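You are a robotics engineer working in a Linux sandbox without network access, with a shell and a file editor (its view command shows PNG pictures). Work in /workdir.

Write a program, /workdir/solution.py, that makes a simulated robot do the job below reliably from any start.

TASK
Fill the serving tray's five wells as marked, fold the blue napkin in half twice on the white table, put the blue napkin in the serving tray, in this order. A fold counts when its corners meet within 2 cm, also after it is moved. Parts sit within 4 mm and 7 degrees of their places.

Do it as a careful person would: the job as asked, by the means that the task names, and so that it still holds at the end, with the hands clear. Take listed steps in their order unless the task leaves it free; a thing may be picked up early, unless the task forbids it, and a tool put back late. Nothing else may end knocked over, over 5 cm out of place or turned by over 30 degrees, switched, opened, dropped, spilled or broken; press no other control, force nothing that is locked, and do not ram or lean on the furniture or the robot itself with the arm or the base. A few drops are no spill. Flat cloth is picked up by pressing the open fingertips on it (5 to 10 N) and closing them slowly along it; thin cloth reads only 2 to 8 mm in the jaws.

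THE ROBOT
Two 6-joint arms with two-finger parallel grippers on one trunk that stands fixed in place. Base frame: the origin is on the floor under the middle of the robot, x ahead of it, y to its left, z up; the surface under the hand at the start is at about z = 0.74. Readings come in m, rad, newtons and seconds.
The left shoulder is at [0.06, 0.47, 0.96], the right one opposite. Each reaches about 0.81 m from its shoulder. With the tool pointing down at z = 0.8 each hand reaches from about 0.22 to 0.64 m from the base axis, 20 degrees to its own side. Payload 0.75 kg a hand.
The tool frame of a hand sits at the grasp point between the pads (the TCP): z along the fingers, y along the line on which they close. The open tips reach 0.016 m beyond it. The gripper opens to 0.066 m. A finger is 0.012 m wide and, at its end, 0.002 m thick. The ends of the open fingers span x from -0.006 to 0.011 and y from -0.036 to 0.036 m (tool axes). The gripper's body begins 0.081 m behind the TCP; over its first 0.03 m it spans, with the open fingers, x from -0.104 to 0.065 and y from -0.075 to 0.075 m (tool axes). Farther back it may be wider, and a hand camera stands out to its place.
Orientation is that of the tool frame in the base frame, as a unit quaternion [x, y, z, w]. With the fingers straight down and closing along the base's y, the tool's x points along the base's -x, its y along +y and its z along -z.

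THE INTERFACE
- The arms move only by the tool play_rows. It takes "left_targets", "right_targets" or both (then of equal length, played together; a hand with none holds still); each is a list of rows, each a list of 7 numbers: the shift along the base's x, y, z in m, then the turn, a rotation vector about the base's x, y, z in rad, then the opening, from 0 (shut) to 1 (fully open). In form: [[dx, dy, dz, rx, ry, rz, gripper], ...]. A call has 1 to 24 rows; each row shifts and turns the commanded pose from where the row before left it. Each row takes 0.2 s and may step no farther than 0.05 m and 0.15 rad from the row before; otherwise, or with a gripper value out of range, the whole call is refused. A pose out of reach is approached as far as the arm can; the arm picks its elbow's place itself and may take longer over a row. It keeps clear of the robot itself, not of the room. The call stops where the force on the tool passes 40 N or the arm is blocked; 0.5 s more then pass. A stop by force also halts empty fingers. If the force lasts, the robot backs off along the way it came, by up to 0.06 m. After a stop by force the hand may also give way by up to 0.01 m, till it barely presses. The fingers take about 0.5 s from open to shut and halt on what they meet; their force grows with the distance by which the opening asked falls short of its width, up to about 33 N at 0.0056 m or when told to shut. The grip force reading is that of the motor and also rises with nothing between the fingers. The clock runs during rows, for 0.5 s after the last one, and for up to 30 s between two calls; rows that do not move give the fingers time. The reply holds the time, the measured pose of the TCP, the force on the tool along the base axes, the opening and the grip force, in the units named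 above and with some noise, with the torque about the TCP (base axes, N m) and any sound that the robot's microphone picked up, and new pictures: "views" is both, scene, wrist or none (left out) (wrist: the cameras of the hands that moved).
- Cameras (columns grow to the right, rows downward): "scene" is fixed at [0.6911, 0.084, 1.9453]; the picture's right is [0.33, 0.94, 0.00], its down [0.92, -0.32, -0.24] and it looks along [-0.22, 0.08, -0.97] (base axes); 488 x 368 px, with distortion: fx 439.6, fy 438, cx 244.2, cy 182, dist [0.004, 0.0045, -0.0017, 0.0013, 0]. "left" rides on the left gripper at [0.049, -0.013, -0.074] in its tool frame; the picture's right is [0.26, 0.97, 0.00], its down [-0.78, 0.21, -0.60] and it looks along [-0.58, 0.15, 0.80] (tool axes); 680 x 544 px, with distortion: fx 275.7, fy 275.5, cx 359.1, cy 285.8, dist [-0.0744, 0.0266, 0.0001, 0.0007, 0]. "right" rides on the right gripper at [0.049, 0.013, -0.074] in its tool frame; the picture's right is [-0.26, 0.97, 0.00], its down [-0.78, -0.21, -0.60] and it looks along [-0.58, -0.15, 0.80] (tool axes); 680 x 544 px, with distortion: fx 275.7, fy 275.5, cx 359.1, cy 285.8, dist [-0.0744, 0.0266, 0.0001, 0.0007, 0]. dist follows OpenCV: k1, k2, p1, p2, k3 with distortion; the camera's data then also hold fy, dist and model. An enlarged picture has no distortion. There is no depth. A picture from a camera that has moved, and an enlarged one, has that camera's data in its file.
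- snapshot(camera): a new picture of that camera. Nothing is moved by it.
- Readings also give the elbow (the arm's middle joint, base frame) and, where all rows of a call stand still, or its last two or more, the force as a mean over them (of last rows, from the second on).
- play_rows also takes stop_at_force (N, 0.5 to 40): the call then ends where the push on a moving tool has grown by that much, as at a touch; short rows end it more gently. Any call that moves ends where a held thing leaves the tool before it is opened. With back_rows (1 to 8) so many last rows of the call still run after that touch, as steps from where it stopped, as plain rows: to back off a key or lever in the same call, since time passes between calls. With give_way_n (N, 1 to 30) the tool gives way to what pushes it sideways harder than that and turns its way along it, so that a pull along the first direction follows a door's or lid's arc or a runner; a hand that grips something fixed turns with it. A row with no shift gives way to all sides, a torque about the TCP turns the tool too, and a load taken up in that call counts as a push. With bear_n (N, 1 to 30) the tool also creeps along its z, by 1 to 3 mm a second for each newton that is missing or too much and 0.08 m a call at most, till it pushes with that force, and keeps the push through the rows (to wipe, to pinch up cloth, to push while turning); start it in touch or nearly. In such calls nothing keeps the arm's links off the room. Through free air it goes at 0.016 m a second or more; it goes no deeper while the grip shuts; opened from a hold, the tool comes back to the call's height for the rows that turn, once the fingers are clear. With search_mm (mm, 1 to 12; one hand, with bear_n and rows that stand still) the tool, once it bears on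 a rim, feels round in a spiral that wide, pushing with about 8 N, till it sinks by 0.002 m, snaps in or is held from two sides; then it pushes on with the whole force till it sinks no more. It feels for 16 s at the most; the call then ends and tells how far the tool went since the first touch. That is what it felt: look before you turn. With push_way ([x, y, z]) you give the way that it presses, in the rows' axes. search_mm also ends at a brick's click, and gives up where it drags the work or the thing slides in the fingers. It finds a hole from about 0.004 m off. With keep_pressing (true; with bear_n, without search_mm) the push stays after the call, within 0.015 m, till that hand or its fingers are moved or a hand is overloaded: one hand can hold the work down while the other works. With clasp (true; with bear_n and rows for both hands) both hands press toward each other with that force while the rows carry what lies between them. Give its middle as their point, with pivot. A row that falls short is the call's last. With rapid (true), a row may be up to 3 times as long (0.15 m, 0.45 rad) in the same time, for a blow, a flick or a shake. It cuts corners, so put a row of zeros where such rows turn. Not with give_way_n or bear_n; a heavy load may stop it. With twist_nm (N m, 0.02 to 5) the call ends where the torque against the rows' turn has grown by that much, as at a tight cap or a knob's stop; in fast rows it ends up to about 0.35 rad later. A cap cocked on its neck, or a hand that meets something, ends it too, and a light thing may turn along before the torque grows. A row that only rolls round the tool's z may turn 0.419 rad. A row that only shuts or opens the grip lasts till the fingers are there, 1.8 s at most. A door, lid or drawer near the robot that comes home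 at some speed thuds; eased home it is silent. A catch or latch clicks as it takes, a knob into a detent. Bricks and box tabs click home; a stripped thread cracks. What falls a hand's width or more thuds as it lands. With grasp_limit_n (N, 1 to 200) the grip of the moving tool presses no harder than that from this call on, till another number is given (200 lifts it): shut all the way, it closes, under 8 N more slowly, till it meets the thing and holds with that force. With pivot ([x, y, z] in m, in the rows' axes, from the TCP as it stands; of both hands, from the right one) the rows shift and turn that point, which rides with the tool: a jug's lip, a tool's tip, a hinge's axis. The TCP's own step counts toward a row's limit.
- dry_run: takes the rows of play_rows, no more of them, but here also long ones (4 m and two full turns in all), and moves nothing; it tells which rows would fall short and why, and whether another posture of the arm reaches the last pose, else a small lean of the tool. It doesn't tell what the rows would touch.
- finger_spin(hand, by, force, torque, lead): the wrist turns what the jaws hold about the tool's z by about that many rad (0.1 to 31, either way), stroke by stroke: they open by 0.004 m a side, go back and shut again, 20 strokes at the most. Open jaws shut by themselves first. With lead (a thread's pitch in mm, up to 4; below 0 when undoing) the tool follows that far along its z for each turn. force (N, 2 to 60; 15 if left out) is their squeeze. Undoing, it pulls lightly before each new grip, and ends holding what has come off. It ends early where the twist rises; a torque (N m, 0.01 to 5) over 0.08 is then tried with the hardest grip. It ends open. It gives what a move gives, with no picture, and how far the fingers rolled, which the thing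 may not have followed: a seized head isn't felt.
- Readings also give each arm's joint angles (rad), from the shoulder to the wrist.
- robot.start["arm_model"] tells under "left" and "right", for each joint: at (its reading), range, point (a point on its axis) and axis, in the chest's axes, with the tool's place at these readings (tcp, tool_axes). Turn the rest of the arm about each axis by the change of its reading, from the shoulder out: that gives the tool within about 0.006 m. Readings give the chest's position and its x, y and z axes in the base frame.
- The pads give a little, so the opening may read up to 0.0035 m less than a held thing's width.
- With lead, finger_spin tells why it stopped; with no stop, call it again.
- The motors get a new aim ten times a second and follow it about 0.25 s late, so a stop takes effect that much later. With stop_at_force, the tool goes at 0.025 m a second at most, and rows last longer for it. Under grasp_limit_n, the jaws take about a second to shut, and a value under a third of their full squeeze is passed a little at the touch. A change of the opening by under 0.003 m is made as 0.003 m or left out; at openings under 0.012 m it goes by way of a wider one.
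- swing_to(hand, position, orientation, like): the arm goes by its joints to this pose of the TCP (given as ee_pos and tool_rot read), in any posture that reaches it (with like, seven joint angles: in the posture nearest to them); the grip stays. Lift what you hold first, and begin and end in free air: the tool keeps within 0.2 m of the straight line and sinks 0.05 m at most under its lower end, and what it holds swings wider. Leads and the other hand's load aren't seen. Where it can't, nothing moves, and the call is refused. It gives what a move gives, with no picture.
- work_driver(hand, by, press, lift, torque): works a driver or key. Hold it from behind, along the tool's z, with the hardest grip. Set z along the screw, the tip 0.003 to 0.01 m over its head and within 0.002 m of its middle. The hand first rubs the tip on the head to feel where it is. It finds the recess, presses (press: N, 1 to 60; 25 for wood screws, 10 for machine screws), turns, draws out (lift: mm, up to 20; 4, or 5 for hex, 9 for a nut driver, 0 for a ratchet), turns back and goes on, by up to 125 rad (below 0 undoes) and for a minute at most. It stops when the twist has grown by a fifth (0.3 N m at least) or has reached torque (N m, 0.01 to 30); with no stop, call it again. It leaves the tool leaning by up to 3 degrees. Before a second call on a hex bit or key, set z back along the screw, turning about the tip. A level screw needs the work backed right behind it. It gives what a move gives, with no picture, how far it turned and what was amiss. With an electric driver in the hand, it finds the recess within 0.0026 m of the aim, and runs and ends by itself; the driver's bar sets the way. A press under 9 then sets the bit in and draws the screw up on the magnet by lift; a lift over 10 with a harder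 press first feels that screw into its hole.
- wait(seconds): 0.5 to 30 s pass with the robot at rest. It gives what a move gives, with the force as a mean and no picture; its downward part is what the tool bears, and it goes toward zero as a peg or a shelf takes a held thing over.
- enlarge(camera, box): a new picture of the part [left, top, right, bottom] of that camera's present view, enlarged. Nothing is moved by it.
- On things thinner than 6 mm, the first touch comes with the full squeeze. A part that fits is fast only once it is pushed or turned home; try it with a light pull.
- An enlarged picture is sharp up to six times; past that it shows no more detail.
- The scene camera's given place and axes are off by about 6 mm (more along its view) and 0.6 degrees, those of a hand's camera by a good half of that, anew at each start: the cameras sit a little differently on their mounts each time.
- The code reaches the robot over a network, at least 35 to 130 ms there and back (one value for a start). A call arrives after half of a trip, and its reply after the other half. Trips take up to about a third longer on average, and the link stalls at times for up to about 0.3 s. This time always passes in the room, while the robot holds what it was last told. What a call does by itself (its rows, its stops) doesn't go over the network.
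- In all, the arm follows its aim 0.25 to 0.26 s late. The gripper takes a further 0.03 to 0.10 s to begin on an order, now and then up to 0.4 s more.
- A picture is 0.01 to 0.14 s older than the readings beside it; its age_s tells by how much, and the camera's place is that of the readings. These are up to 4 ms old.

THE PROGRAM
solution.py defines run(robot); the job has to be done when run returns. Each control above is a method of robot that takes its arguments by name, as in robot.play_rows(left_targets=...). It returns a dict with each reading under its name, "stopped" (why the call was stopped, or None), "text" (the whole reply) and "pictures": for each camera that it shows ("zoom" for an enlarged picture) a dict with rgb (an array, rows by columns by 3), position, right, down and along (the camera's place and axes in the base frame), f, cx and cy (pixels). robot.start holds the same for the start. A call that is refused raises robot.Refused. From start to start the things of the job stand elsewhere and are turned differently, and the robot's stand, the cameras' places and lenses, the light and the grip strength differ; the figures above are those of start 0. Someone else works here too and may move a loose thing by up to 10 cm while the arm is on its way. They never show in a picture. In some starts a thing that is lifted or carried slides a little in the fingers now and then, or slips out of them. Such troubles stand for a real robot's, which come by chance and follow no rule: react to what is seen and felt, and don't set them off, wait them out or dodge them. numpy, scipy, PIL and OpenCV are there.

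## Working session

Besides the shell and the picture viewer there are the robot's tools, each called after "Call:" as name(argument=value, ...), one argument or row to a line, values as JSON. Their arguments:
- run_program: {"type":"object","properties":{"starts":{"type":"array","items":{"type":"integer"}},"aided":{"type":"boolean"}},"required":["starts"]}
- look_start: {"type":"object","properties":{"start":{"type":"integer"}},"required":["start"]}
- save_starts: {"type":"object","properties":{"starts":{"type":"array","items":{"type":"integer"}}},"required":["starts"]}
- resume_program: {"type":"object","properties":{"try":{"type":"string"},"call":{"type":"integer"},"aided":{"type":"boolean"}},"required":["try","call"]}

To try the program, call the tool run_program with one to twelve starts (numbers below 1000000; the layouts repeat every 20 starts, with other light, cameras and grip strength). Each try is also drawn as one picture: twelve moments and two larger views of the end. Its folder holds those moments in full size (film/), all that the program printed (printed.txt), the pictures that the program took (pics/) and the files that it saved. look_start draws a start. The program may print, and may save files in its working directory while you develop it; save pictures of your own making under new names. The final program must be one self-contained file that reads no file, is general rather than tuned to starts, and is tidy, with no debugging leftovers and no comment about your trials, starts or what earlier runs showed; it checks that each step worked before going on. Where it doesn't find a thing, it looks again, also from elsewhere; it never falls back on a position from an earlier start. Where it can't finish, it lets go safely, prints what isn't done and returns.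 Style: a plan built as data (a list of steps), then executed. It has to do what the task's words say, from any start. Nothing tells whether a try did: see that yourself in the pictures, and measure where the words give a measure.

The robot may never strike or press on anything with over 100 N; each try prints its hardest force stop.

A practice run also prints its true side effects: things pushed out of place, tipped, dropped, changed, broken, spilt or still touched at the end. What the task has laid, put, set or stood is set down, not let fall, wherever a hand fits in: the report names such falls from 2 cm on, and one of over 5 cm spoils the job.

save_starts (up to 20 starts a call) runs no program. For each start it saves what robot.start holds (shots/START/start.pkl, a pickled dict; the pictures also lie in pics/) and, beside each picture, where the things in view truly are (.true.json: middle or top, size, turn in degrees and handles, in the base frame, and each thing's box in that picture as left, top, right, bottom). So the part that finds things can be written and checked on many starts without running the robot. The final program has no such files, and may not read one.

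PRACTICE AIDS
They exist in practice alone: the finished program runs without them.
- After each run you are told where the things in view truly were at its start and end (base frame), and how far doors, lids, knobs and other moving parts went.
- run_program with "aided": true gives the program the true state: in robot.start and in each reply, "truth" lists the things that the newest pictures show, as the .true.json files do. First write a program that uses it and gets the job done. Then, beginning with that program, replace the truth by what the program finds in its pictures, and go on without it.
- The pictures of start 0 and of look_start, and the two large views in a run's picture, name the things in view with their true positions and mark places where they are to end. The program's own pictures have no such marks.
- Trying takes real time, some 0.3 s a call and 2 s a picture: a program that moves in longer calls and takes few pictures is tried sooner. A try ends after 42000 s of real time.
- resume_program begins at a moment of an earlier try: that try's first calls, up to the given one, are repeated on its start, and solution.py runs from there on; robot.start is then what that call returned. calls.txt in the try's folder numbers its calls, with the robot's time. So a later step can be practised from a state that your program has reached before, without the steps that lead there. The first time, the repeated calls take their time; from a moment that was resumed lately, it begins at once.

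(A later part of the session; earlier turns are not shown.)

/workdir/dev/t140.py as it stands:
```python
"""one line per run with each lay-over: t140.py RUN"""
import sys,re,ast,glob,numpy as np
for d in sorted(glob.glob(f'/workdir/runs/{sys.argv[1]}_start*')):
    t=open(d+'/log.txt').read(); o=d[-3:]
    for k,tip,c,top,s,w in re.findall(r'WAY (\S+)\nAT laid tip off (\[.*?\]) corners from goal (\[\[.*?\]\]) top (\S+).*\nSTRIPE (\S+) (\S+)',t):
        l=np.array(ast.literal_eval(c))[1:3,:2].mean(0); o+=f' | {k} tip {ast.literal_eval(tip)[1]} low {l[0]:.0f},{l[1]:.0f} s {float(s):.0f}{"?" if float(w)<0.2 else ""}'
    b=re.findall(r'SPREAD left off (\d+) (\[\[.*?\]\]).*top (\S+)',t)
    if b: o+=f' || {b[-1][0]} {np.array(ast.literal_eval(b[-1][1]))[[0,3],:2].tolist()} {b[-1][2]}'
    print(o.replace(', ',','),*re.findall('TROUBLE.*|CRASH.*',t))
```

Call:
run_program(
  starts=[552,562,551,565,557,560,567,554,553,549,574,564],
  aided=true,
)

```text
start 552: the program ran to its end; ended at 195 s after 100 calls; force stops 0; side effects: none; picture: runs/132_start552/film.png
truly, at the start (base frame, m): serving tray middle [0.477, 0.351, 0.756], turned -92.0 degrees; juice glass middle [0.464, 0.266, 0.786], turned -92.0 degrees; green dip pot middle [0.37, 0.315, 0.769], turned -92.0 degrees; yellow butter pot middle [0.374, 0.415, 0.767], turned -92.0 degrees; white salt shaker middle [0.47, 0.446, 0.773], turned -92.0 degrees; black pepper shaker middle [0.467, 0.361, 0.773], turned -92.0 degrees; blue napkin middle [0.453, -0.127, 0.74], its own corners [[0.232, 0.016, 0.741], [0.311, -0.338, 0.741], [0.664, -0.266, 0.741], [0.585, 0.088, 0.741]], 100% lying open; white table top [0.52, 0.08, 0.74], turned -90.0 degrees; serving tray top [0.435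, 0.353, 0.746], turned -92.0 degrees
truly, at the end (base frame, m): serving tray middle [0.477, 0.351, 0.756], turned -92.0 degrees; juice glass middle [0.464, 0.266, 0.786], turned -92.0 degrees; green dip pot middle [0.37, 0.315, 0.769], turned -92.0 degrees; yellow butter pot middle [0.374, 0.415, 0.767], turned -92.0 degrees; white salt shaker middle [0.47, 0.446, 0.773], turned -92.0 degrees; black pepper shaker middle [0.467, 0.361, 0.773], turned -92.0 degrees; blue napkin middle [0.426, -0.011, 0.744], its own corners [[0.542, -0.057, 0.747], [0.529, -0.056, 0.741], [0.533, -0.06, 0.742], [0.532, -0.077, 0.741]], 27% lying open; white table top [0.52, 0.08, 0.74], turned -90.0 degrees; serving tray top [0.435, 0.353, 0.746], turned -92.0 degrees; yellow screw cap middle [0.28, -0.543, 0.757], turned 0.0 degrees; red screw cap middle [0.28, -0.478, 0.757], turned 0.0 degrees; blue screw cap middle [0.28, -0.608, 0.757], turned 0.0 degrees; white dripper middle [0.355, -0.503, 0.76], turned 0.0 degrees; white dripper middle [0.355, -0.551, 0.76], turned 0.0 degrees; white dripper middle [0.355, -0.599, 0.76], turned 0.0 degrees; dripper stand middle [0.355, -0.575, 0.748], turned -90.0 degrees

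start 562: the program ran to its end; ended at 120 s after 63 calls; force stops 0; side effects: none; picture: runs/132_start562/film.png
truly, at the start (base frame, m): serving tray middle [0.565, 0.343, 0.756], turned -88.0 degrees; juice glass middle [0.557, 0.258, 0.786], turned -88.0 degrees; green dip pot middle [0.461, 0.3, 0.769], turned -88.0 degrees; yellow butter pot middle [0.458, 0.4, 0.767], turned -88.0 degrees; white salt shaker middle [0.552, 0.438, 0.773], turned -88.0 degrees; black pepper shaker middle [0.554, 0.353, 0.773], turned -88.0 degrees; blue napkin middle [0.442, -0.074, 0.74], its own corners [[0.27, 0.125, 0.741], [0.247, -0.237, 0.741], [0.606, -0.266, 0.741], [0.628, 0.096, 0.741]], 100% lying open; white table top [0.52, 0.13, 0.74], turned -90.0 degrees; serving tray top [0.523, 0.342, 0.746], turned -88.0 degrees
truly, at the end (base frame, m): serving tray middle [0.565, 0.343, 0.756], turned -88.0 degrees; juice glass middle [0.557, 0.258, 0.786], turned -88.0 degrees; green dip pot middle [0.461, 0.3, 0.769], turned -88.0 degrees; yellow butter pot middle [0.458, 0.4, 0.767], turned -88.0 degrees; white salt shaker middle [0.552, 0.438, 0.773], turned -88.0 degrees; black pepper shaker middle [0.554, 0.353, 0.773], turned -88.0 degrees; blue napkin middle [0.466, -0.011, 0.744], its own corners [[0.578, -0.068, 0.741], [0.573, -0.067, 0.741], [0.572, -0.072, 0.741], [0.567, -0.073, 0.742]], 27% lying open; white table top [0.52, 0.13, 0.74], turned -90.0 degrees; serving tray top [0.523, 0.342, 0.746], turned -88.0 degrees; yellow screw cap middle [0.28, -0.493, 0.757], turned 0.0 degrees; blue screw cap middle [0.28, -0.558, 0.757], turned 0.0 degrees; red screw cap middle [0.28, -0.428, 0.757], turned 0.0 degrees; white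 dripper middle [0.355, -0.501, 0.76], turned 0.0 degrees; white dripper middle [0.355, -0.549, 0.76], turned 0.0 degrees; green screw cap middle [0.28, -0.623, 0.757], turned 0.0 degrees; white dripper middle [0.355, -0.453, 0.76], turned 0.0 degrees

start 551: the program ran to its end; ended at 129 s after 66 calls; force stops 0; side effects: none; picture: runs/132_start551/film.png
truly, at the start (base frame, m): serving tray middle [0.527, 0.384, 0.756], turned 85.0 degrees; juice glass middle [0.544, 0.468, 0.786], turned 85.0 degrees; green dip pot middle [0.635, 0.415, 0.769], turned 85.0 degrees; yellow butter pot middle [0.627, 0.316, 0.767], turned 85.0 degrees; white salt shaker middle [0.529, 0.289, 0.773], turned 85.0 degrees; black pepper shaker middle [0.536, 0.373, 0.773], turned 85.0 degrees; blue napkin middle [0.467, -0.003, 0.74], its own corners [[0.259, 0.158, 0.741], [0.308, -0.202, 0.741], [0.665, -0.159, 0.741], [0.616, 0.201, 0.741]], 100% lying open; white table top [0.52, 0.18, 0.74], turned -90.0 degrees; serving tray top [0.569, 0.381, 0.746], turned 85.0 degrees
truly, at the end (base frame, m): serving tray middle [0.527, 0.384, 0.756], turned 85.0 degrees; juice glass middle [0.544, 0.468, 0.786], turned 85.0 degrees; green dip pot middle [0.635, 0.415, 0.769], turned 85.0 degrees; yellow butter pot middle [0.627, 0.316, 0.767], turned 85.0 degrees; white salt shaker middle [0.529, 0.289, 0.773], turned 85.0 degrees; black pepper shaker middle [0.536, 0.373, 0.773], turned 85.0 degrees; blue napkin middle [0.457, -0.01, 0.744], its own corners [[0.569, -0.066, 0.741], [0.562, -0.07, 0.741], [0.562, -0.073, 0.741], [0.558, -0.07, 0.742]], 27% lying open; white table top [0.52, 0.18, 0.74], turned -90.0 degrees; serving tray top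 [0.569, 0.381, 0.746], turned 85.0 degrees; blue screw cap middle [0.28, -0.508, 0.757], turned 0.0 degrees; yellow screw cap middle [0.28, -0.443, 0.757], turned 0.0 degrees; green screw cap middle [0.28, -0.573, 0.757], turned 0.0 degrees; white dripper middle [0.355, -0.499, 0.76], turned 0.0 degrees; white dripper middle [0.355, -0.451, 0.76], turned 0.0 degrees; white dripper middle [0.355, -0.547, 0.76], turned 0.0 degrees; red screw cap middle [0.28, -0.378, 0.757], turned 0.0 degrees

start 565: the program ran to its end; ended at 127 s after 66 calls; force stops 0; side effects: none; picture: runs/132_start565/film.png
truly, at the start (base frame, m): serving tray middle [0.476, 0.392, 0.756], turned 81.0 degrees; juice glass middle [0.499, 0.475, 0.786], turned 81.0 degrees; green dip pot middle [0.586, 0.416, 0.769], turned 81.0 degrees; yellow butter pot middle [0.57, 0.317, 0.767], turned 81.0 degrees; white salt shaker middle [0.471, 0.297, 0.773], turned 81.0 degrees; black pepper shaker middle [0.484, 0.381, 0.773], turned 81.0 degrees; blue napkin middle [0.479, -0.053, 0.74], its own corners [[0.296, 0.136, 0.741], [0.293, -0.227, 0.741], [0.653, -0.236, 0.741], [0.656, 0.127, 0.741]], 100% lying open; white table top [0.57, 0.13, 0.74], turned -90.0 degrees; serving tray top [0.517, 0.386, 0.746], turned 81.0 degrees
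truly, at the end (base frame, m): serving tray middle [0.476, 0.392, 0.756], turned 81.0 degrees; juice glass middle [0.499, 0.475, 0.786], turned 81.0 degrees; green dip pot middle [0.586, 0.416, 0.769], turned 81.0 degrees; yellow butter pot middle [0.57, 0.317, 0.767], turned 81.0 degrees; white salt shaker middle [0.471, 0.297, 0.773], turned 81.0 degrees; black pepper shaker middle [0.484, 0.381, 0.773], turned 81.0 degrees; blue napkin middle [0.462, 0.005, 0.744], its own corners [[0.565, -0.069, 0.741], [0.553, -0.073, 0.741], [0.553, -0.075, 0.742], [0.554, -0.071, 0.742]], 27% lying open; white table top [0.57, 0.13, 0.74], turned -90.0 degrees; serving tray top [0.517, 0.386, 0.746], turned 81.0 degrees; yellow screw cap middle [0.33, -0.493, 0.757], turned 0.0 degrees; blue screw cap middle [0.33, -0.558, 0.757], turned 0.0 degrees; red screw cap middle [0.33, -0.428, 0.757], turned 0.0 degrees; green screw cap middle [0.33, -0.623, 0.757], turned 0.0 degrees; white dripper middle [0.405, -0.549, 0.76], turned 0.0 degrees; dripper stand middle [0.405, -0.525, 0.748], turned -90.0 degrees; white dripper middle [0.405, -0.597, 0.76], turned 0.0 degrees

start 557: the program ran to its end; ended at 145 s after 74 calls; force stops 0; side effects: none; picture: runs/132_start557/film.png
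truly, at the start (base frame, m): serving tray middle [0.561, 0.351, 0.756], turned 78.0 degrees; juice glass middle [0.588, 0.432, 0.786], turned 78.0 degrees; green dip pot middle [0.672, 0.369, 0.769], turned 78.0 degrees; yellow butter pot middle [0.652, 0.271, 0.767], turned 78.0 degrees; white salt shaker middle [0.552, 0.256, 0.773], turned 78.0 degrees; black pepper shaker middle [0.569, 0.339, 0.773], turned 78.0 degrees; blue napkin middle [0.495, -0.02, 0.74], its own corners [[0.311, 0.169, 0.741], [0.309, -0.194, 0.741], [0.67, -0.203, 0.741], [0.672, 0.161, 0.741]], 100% lying open; white table top [0.57, 0.13, 0.74], turned -90.0 degrees; serving tray top [0.602, 0.343, 0.746], turned 78.0 degrees
truly, at the end (base frame, m): serving tray middle [0.561, 0.351, 0.756], turned 78.0 degrees; juice glass middle [0.588, 0.432, 0.786], turned 78.0 degrees; green dip pot middle [0.672, 0.369, 0.769], turned 78.0 degrees; yellow butter pot middle [0.652, 0.271, 0.767], turned 78.0 degrees; white salt shaker middle [0.552, 0.256, 0.773], turned 78.0 degrees; black pepper shaker middle [0.569, 0.339, 0.773], turned 78.0 degrees; blue napkin middle [0.461, -0.008, 0.744], its own corners [[0.569, -0.071, 0.742], [0.564, -0.067, 0.741], [0.564, -0.071, 0.741], [0.561, -0.074, 0.742]], 27% lying open; white table top [0.57, 0.13, 0.74], turned -90.0 degrees; serving tray top [0.602, 0.343, 0.746], turned 78.0 degrees; yellow screw cap middle [0.33, -0.493, 0.757], turned 0.0 degrees; blue screw cap middle [0.33, -0.558, 0.757], turned 0.0 degrees; red screw cap middle [0.33, -0.428, 0.757], turned 0.0 degrees; green screw cap middle [0.33, -0.623, 0.757], turned 0.0 degrees; white dripper middle [0.405, -0.501, 0.76], turned 0.0 degrees; white dripper middle [0.405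, -0.549, 0.76], turned 0.0 degrees; dripper stand middle [0.405, -0.525, 0.748], turned -90.0 degrees

start 560: the program ran to its end; ended at 138 s after 66 calls; force stops 0; side effects: none; picture: runs/132_start560/film.png
truly, at the start (base frame, m): serving tray middle [0.568, 0.34, 0.756], turned 86.0 degrees; juice glass middle [0.585, 0.424, 0.786], turned 86.0 degrees; green dip pot middle [0.676, 0.372, 0.769], turned 86.0 degrees; yellow butter pot middle [0.668, 0.272, 0.767], turned 86.0 degrees; white salt shaker middle [0.571, 0.245, 0.773], turned 86.0 degrees; black pepper shaker middle [0.578, 0.329, 0.773], turned 86.0 degrees; blue napkin middle [0.445, -0.02, 0.74], its own corners [[0.261, 0.169, 0.741], [0.259, -0.194, 0.741], [0.62, -0.203, 0.741], [0.622, 0.161, 0.741]], 100% lying open; white table top [0.52, 0.13, 0.74], turned -90.0 degrees; serving tray top [0.61, 0.337, 0.746], turned 86.0 degrees
truly, at the end (base frame, m): serving tray middle [0.568, 0.34, 0.756], turned 86.0 degrees; juice glass middle [0.585, 0.424, 0.786], turned 86.0 degrees; green dip pot middle [0.676, 0.372, 0.769], turned 86.0 degrees; yellow butter pot middle [0.668, 0.272, 0.767], turned 86.0 degrees; white salt shaker middle [0.571, 0.245, 0.773], turned 86.0 degrees; black pepper shaker middle [0.578, 0.329, 0.773], turned 86.0 degrees; blue napkin middle [0.464, -0.011, 0.744], its own corners [[0.573, -0.072, 0.741], [0.566, -0.076, 0.741], [0.565, -0.08, 0.741], [0.561, -0.075, 0.742]], 27% lying open; white table top [0.52, 0.13, 0.74], turned -90.0 degrees; serving tray top [0.61, 0.337, 0.746], turned 86.0 degrees; yellow screw cap middle [0.28, -0.493, 0.757], turned 0.0 degrees; blue screw cap middle [0.28, -0.558, 0.757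], turned 0.0 degrees; red screw cap middle [0.28, -0.428, 0.757], turned 0.0 degrees; white dripper middle [0.355, -0.501, 0.76], turned 0.0 degrees; white dripper middle [0.355, -0.549, 0.76], turned 0.0 degrees; white dripper middle [0.355, -0.453, 0.76], turned 0.0 degrees; green screw cap middle [0.28, -0.623, 0.757], turned 0.0 degrees

start 567: the program ran to its end; ended at 124 s after 63 calls; force stops 0; side effects: none; picture: runs/132_start567/film.png
truly, at the start (base frame, m): serving tray middle [0.461, 0.385, 0.756], turned 177.0 degrees; juice glass middle [0.377, 0.399, 0.786], turned 177.0 degrees; green dip pot middle [0.427, 0.492, 0.769], turned 177.0 degrees; yellow butter pot middle [0.526, 0.487, 0.767], turned 177.0 degrees; white salt shaker middle [0.557, 0.39, 0.773], turned 177.0 degrees; black pepper shaker middle [0.472, 0.394, 0.773], turned 177.0 degrees; blue napkin middle [0.481, -0.078, 0.74], its own corners [[0.306, 0.119, 0.741], [0.288, -0.244, 0.741], [0.647, -0.268, 0.741], [0.665, 0.094, 0.741]], 100% lying open; white table top [0.57, 0.13, 0.74], turned -90.0 degrees; serving tray top [0.463, 0.426, 0.746], turned 177.0 degrees
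truly, at the end (base frame, m): serving tray middle [0.461, 0.385, 0.756], turned 177.0 degrees; juice glass middle [0.377, 0.399, 0.786], turned 177.0 degrees; green dip pot middle [0.427, 0.492, 0.769], turned 177.0 degrees; yellow butter pot middle [0.526, 0.487, 0.767], turned 177.0 degrees; white salt shaker middle [0.557, 0.39, 0.773], turned 177.0 degrees; black pepper shaker middle [0.472, 0.394, 0.773], turned 177.0 degrees; blue napkin middle [0.459, 0.001, 0.744], its own corners [[0.565, -0.069, 0.742], [0.553, -0.072, 0.741], [0.553, -0.076, 0.741], [0.554, -0.071, 0.742]], 27% lying open; white table top [0.57, 0.13, 0.74], turned -90.0 degrees; serving tray top [0.463, 0.426, 0.746], turned 177.0 degrees; yellow screw cap middle [0.33, -0.493, 0.757], turned 0.0 degrees; blue screw cap middle [0.33, -0.558, 0.757], turned 0.0 degrees; red screw cap middle [0.33, -0.428, 0.757], turned 0.0 degrees; green screw cap middle [0.33, -0.623, 0.757], turned 0.0 degrees; white dripper middle [0.405, -0.501, 0.76], turned 0.0 degrees; white dripper middle [0.405, -0.453, 0.76], turned 0.0 degrees; white dripper middle [0.405, -0.549, 0.76], turned 0.0 degrees

start 554: the program ran to its end; ended at 137 s after 72 calls; force stops 0; side effects: none; picture: runs/132_start554/film.png
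truly, at the start (base frame, m): serving tray middle [0.528, 0.38, 0.756], turned -174.0 degrees; juice glass middle [0.442, 0.38, 0.786], turned -174.0 degrees; green dip pot middle [0.476, 0.48, 0.769], turned -174.0 degrees; yellow butter pot middle [0.576, 0.491, 0.767], turned -174.0 degrees; white salt shaker middle [0.621, 0.4, 0.773], turned -174.0 degrees; black pepper shaker middle [0.537, 0.391, 0.773], turned -174.0 degrees; blue napkin middle [0.434, -0.046, 0.74], its own corners [[0.232, 0.123, 0.741], [0.268, -0.239, 0.741], [0.627, -0.209, 0.741], [0.59, 0.152, 0.741]], 100% lying open; white table top [0.52, 0.13, 0.74], turned -90.0 degrees; serving tray top [0.523, 0.421, 0.746], turned -174.0 degrees
truly, at the end (base frame, m): serving tray middle [0.528, 0.38, 0.756], turned -174.0 degrees; juice glass middle [0.442, 0.38, 0.786], turned -174.0 degrees; green dip pot middle [0.476, 0.48, 0.769], turned -174.0 degrees; yellow butter pot middle [0.576, 0.491, 0.767], turned -174.0 degrees; white salt shaker middle [0.621, 0.4, 0.773], turned -174.0 degrees; black pepper shaker middle [0.537, 0.391, 0.773], turned -174.0 degrees; blue napkin middle [0.439, -0.012, 0.744], its own corners [[0.551, -0.066, 0.741], [0.547, -0.07, 0.741], [0.546, -0.073, 0.741], [0.541, -0.071, 0.742]], 27% lying open; white table top [0.52, 0.13, 0.74], turned -90.0 degrees; serving tray top [0.523, 0.421, 0.746], turned -174.0 degrees; yellow screw cap middle [0.28, -0.493, 0.757], turned 0.0 degrees; blue screw cap middle [0.28, -0.558, 0.757], turned 0.0 degrees; red screw cap middle [0.28, -0.428, 0.757], turned 0.0 degrees; white dripper middle [0.355, -0.501, 0.76], turned 0.0 degrees; white dripper middle [0.355, -0.549, 0.76], turned 0.0 degrees; green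 screw cap middle [0.28, -0.623, 0.757], turned 0.0 degrees; white dripper middle [0.355, -0.453, 0.76], turned 0.0 degrees

start 553: the program ran to its end; ended at 137 s after 63 calls; force stops 0; side effects: none; picture: runs/132_start553/film.png
truly, at the start (base frame, m): serving tray middle [0.611, 0.399, 0.756], turned 2.0 degrees; juice glass middle [0.696, 0.392, 0.786], turned 2.0 degrees; green dip pot middle [0.655, 0.296, 0.769], turned 2.0 degrees; yellow butter pot middle [0.555, 0.292, 0.767], turned 2.0 degrees; white salt shaker middle [0.516, 0.385, 0.773], turned 2.0 degrees; black pepper shaker middle [0.601, 0.388, 0.773], turned 2.0 degrees; blue napkin middle [0.434, -0.015, 0.74], its own corners [[0.254, 0.178, 0.741], [0.245, -0.185, 0.741], [0.605, -0.201, 0.741], [0.614, 0.162, 0.741]], 100% lying open; white table top [0.52, 0.18, 0.74], turned -90.0 degrees; serving tray top [0.612, 0.357, 0.746], turned 2.0 degrees; red screw cap middle [0.28, -0.378, 0.757], turned 0.0 degrees; white dripper middle [0.355, -0.403, 0.76], turned 0.0 degrees
truly, at the end (base frame, m): serving tray middle [0.611, 0.399, 0.756], turned 2.0 degrees; juice glass middle [0.696, 0.392, 0.786], turned 2.0 degrees; green dip pot middle [0.655, 0.296, 0.769], turned 2.0 degrees; yellow butter pot middle [0.555, 0.292, 0.767], turned 2.0 degrees; white salt shaker middle [0.516, 0.385, 0.773], turned 2.0 degrees; black pepper shaker middle [0.601, 0.388, 0.773], turned 2.0 degrees; blue napkin middle [0.465, -0.005, 0.744], its own corners [[0.573, -0.071, 0.742], [0.565, -0.073, 0.741], [0.564, -0.077, 0.741], [0.561, -0.073, 0.742]], 27% lying open; white table top [0.52, 0.18, 0.74], turned -90.0 degrees; serving tray top [0.612, 0.357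, 0.746], turned 2.0 degrees; blue screw cap middle [0.28, -0.508, 0.757], turned 0.0 degrees; yellow screw cap middle [0.28, -0.443, 0.757], turned 0.0 degrees; green screw cap middle [0.28, -0.573, 0.757], turned 0.0 degrees; white dripper middle [0.355, -0.499, 0.76], turned 0.0 degrees; white dripper middle [0.355, -0.547, 0.76], turned 0.0 degrees; white dripper middle [0.355, -0.451, 0.76], turned 0.0 degrees; red screw cap middle [0.28, -0.378, 0.757], turned 0.0 degrees

start 549: the program ran to its end; ended at 126 s after 63 calls; force stops 0; side effects: none; picture: runs/132_start549/film.png
truly, at the start (base frame, m): serving tray middle [0.446, 0.347, 0.756], turned -91.0 degrees; juice glass middle [0.434, 0.262, 0.786], turned -91.0 degrees; green dip pot middle [0.34, 0.309, 0.769], turned -91.0 degrees; yellow butter pot middle [0.342, 0.409, 0.767], turned -91.0 degrees; white salt shaker middle [0.438, 0.442, 0.773], turned -91.0 degrees; black pepper shaker middle [0.436, 0.357, 0.773], turned -91.0 degrees; blue napkin middle [0.462, -0.107, 0.74], its own corners [[0.293, 0.095, 0.741], [0.264, -0.267, 0.741], [0.623, -0.302, 0.741], [0.651, 0.06, 0.741]], 100% lying open; white table top [0.52, 0.08, 0.74], turned -90.0 degrees; serving tray top [0.405, 0.348, 0.746], turned -91.0 degrees
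truly, at the end (base frame, m): serving tray middle [0.446, 0.347, 0.756], turned -91.0 degrees; juice glass middle [0.434, 0.262, 0.786], turned -91.0 degrees; green dip pot middle [0.34, 0.309, 0.769], turned -91.0 degrees; yellow butter pot middle [0.342, 0.409, 0.767], turned -91.0 degrees; white salt shaker middle [0.438, 0.442, 0.773], turned -91.0 degrees; black pepper shaker middle [0.436, 0.357, 0.773], turned -91.0 degrees; blue napkin middle [0.451, -0.011, 0.744], its own corners [[0.564, -0.061, 0.742], [0.56, -0.066, 0.741], [0.562, -0.068, 0.742], [0.554, -0.065, 0.743]], 27% lying open; white table top [0.52, 0.08, 0.74], turned -90.0 degrees; serving tray top [0.405, 0.348, 0.746], turned -91.0 degrees; red screw cap middle [0.28, -0.478, 0.757], turned 0.0 degrees; yellow screw cap middle [0.28, -0.543, 0.757], turned 0.0 degrees; blue screw cap middle [0.28, -0.608, 0.757], turned 0.0 degrees; white dripper middle [0.355, -0.503, 0.76], turned 0.0 degrees; white dripper middle [0.355, -0.551, 0.76], turned 0.0 degrees; white dripper middle [0.355, -0.599, 0.76], turned 0.0 degrees; dripper stand middle [0.355, -0.575, 0.748], turned -90.0 degrees

start 574: the program ran to its end; ended at 135 s after 69 calls; force stops 0; side effects: none; picture: runs/132_start574/film.png
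truly, at the start (base frame, m): serving tray middle [0.528, 0.38, 0.756], turned -174.0 degrees; juice glass middle [0.442, 0.38, 0.786], turned -174.0 degrees; green dip pot middle [0.476, 0.48, 0.769], turned -174.0 degrees; yellow butter pot middle [0.576, 0.491, 0.767], turned -174.0 degrees; white salt shaker middle [0.621, 0.4, 0.773], turned -174.0 degrees; black pepper shaker middle [0.537, 0.391, 0.773], turned -174.0 degrees; blue napkin middle [0.434, -0.046, 0.74], its own corners [[0.232, 0.123, 0.741], [0.268, -0.239, 0.741], [0.627, -0.209, 0.741], [0.59, 0.152, 0.741]], 100% lying open; white table top [0.52, 0.13, 0.74], turned -90.0 degrees; serving tray top [0.523, 0.421, 0.746], turned -174.0 degrees
truly, at the end (base frame, m): serving tray middle [0.528, 0.38, 0.756], turned -174.0 degrees; juice glass middle [0.442, 0.38, 0.786], turned -174.0 degrees; green dip pot middle [0.476, 0.48, 0.769], turned -174.0 degrees; yellow butter pot middle [0.576, 0.491, 0.767], turned -174.0 degrees; white salt shaker middle [0.621, 0.4, 0.773], turned -174.0 degrees; black pepper shaker middle [0.537, 0.391, 0.773], turned -174.0 degrees; blue napkin middle [0.458, -0.007, 0.744], its own corners [[0.564, -0.07, 0.743], [0.561, -0.07, 0.741], [0.56, -0.074, 0.741], [0.557, -0.072, 0.742]], 27% lying open; white table top [0.52, 0.13, 0.74], turned -90.0 degrees; serving tray top [0.523, 0.421, 0.746], turned -174.0 degrees; yellow screw cap middle [0.28, -0.493, 0.757], turned 0.0 degrees; blue screw cap middle [0.28, -0.558, 0.757], turned 0.0 degrees; red screw cap middle [0.28, -0.428, 0.757], turned 0.0 degrees; white dripper middle [0.355, -0.501, 0.76], turned 0.0 degrees; white dripper middle [0.355, -0.453, 0.76], turned 0.0 degrees; white dripper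 middle [0.355, -0.549, 0.76], turned 0.0 degrees; green screw cap middle [0.28, -0.623, 0.757], turned 0.0 degrees

start 564: the program ran to its end; ended at 147 s after 74 calls; force stops 0; side effects: none; picture: runs/132_start564/film.png
truly, at the start (base frame, m): serving tray middle [0.465, 0.354, 0.756], turned -94.0 degrees; juice glass middle [0.45, 0.27, 0.786], turned -94.0 degrees; green dip pot middle [0.358, 0.321, 0.769], turned -94.0 degrees; yellow butter pot middle [0.364, 0.421, 0.767], turned -94.0 degrees; white salt shaker middle [0.461, 0.45, 0.773], turned -94.0 degrees; black pepper shaker middle [0.456, 0.365, 0.773], turned -94.0 degrees; blue napkin middle [0.477, -0.009, 0.74], its own corners [[0.269, 0.152, 0.741], [0.318, -0.206, 0.741], [0.675, -0.165, 0.741], [0.626, 0.194, 0.741]], 100% lying open; white table top [0.57, 0.13, 0.74], turned -90.0 degrees; serving tray top [0.424, 0.357, 0.746], turned -94.0 degrees; red screw cap middle [0.33, -0.428, 0.757], turned 0.0 degrees
truly, at the end (base frame, m): serving tray middle [0.465, 0.354, 0.756], turned -94.0 degrees; juice glass middle [0.45, 0.27, 0.786], turned -94.0 degrees; green dip pot middle [0.358, 0.321, 0.769], turned -94.0 degrees; yellow butter pot middle [0.364, 0.421, 0.767], turned -94.0 degrees; white salt shaker middle [0.461, 0.45, 0.773], turned -94.0 degrees; black pepper shaker middle [0.456, 0.365, 0.773], turned -94.0 degrees; blue napkin middle [0.459, 0.001, 0.744], its own corners [[0.569, -0.065, 0.741], [0.553, -0.069, 0.741], [0.555, -0.071, 0.742], [0.556, -0.07, 0.742]], 27% lying open; white table top [0.57, 0.13, 0.74], turned -90.0 degrees; serving tray top [0.424, 0.357, 0.746], turned -94.0 degrees; yellow screw cap middle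 [0.33, -0.493, 0.757], turned 0.0 degrees; blue screw cap middle [0.33, -0.558, 0.757], turned 0.0 degrees; red screw cap middle [0.33, -0.428, 0.757], turned 0.0 degrees; green screw cap middle [0.33, -0.623, 0.757], turned 0.0 degrees; white dripper middle [0.405, -0.501, 0.76], turned 0.0 degrees; white dripper middle [0.405, -0.549, 0.76], turned 0.0 degrees; dripper stand middle [0.405, -0.525, 0.748], turned -90.0 degrees
```

```bash
cd /workdir; cp dev/solution_130.py solution.py; python3 dev/t140.py 132 | sort -k3,3; grep -h "    square" runs/132_start*/log.txt | tr -d '\n'
```

```text
551 | plain tip 37 low 5,1 s 32 || 12 [[8,5],[-4,2]] 0.766
552 | plain tip 35 low 0,6 s 20 | plain tip 36 low 2,6 s 19 | plain tip 35 low 2,5 s 18 || 23 [[11,-1],[-2,-19]] 0.768
553 | plain tip 37 low 3,-1 s 31 || 12 [[9,3],[-3,2]] 0.766
557 | plain tip 37 low 4,2 s 31 || 9 [[5,-3],[-4,-5]] 0.767
567 | plain tip 38 low 2,1 s 33 || 14 [[13,4],[1,3]] 0.765
574 | plain tip 37 low 4,0 s 31 || 7 [[4,2],[-3,0]] 0.766
549 | slack tip 34 low 8,0 s 33 || 11 [[4,6],[-7,3]] 0.763
554 | slack tip 36 low 7,2 s 32 || 11 [[5,5],[-5,1]] 0.765
560 | slack tip 37 low 5,-1 s 31 || 13 [[8,5],[-4,4]] 0.766
562 | slack tip 36 low 7,3 s 32 || 12 [[6,1],[-6,-3]] 0.766
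564 | slack tip 36 low -0,0 s 34 || 17 [[16,4],[2,0]] 0.766
565 | slack tip 39 low 1,1 s 32 || 14 [[12,4],[1,3]] 0.766
    square [188, 190]    square [187, 188]    square [186, 185]    square [188, 185]    square [187, 186]    square [188, 182]    square [189, 187]    square [188, 190]    square [195, 184]    square [191, 187]    square [190, 186]    square [189, 186]
```

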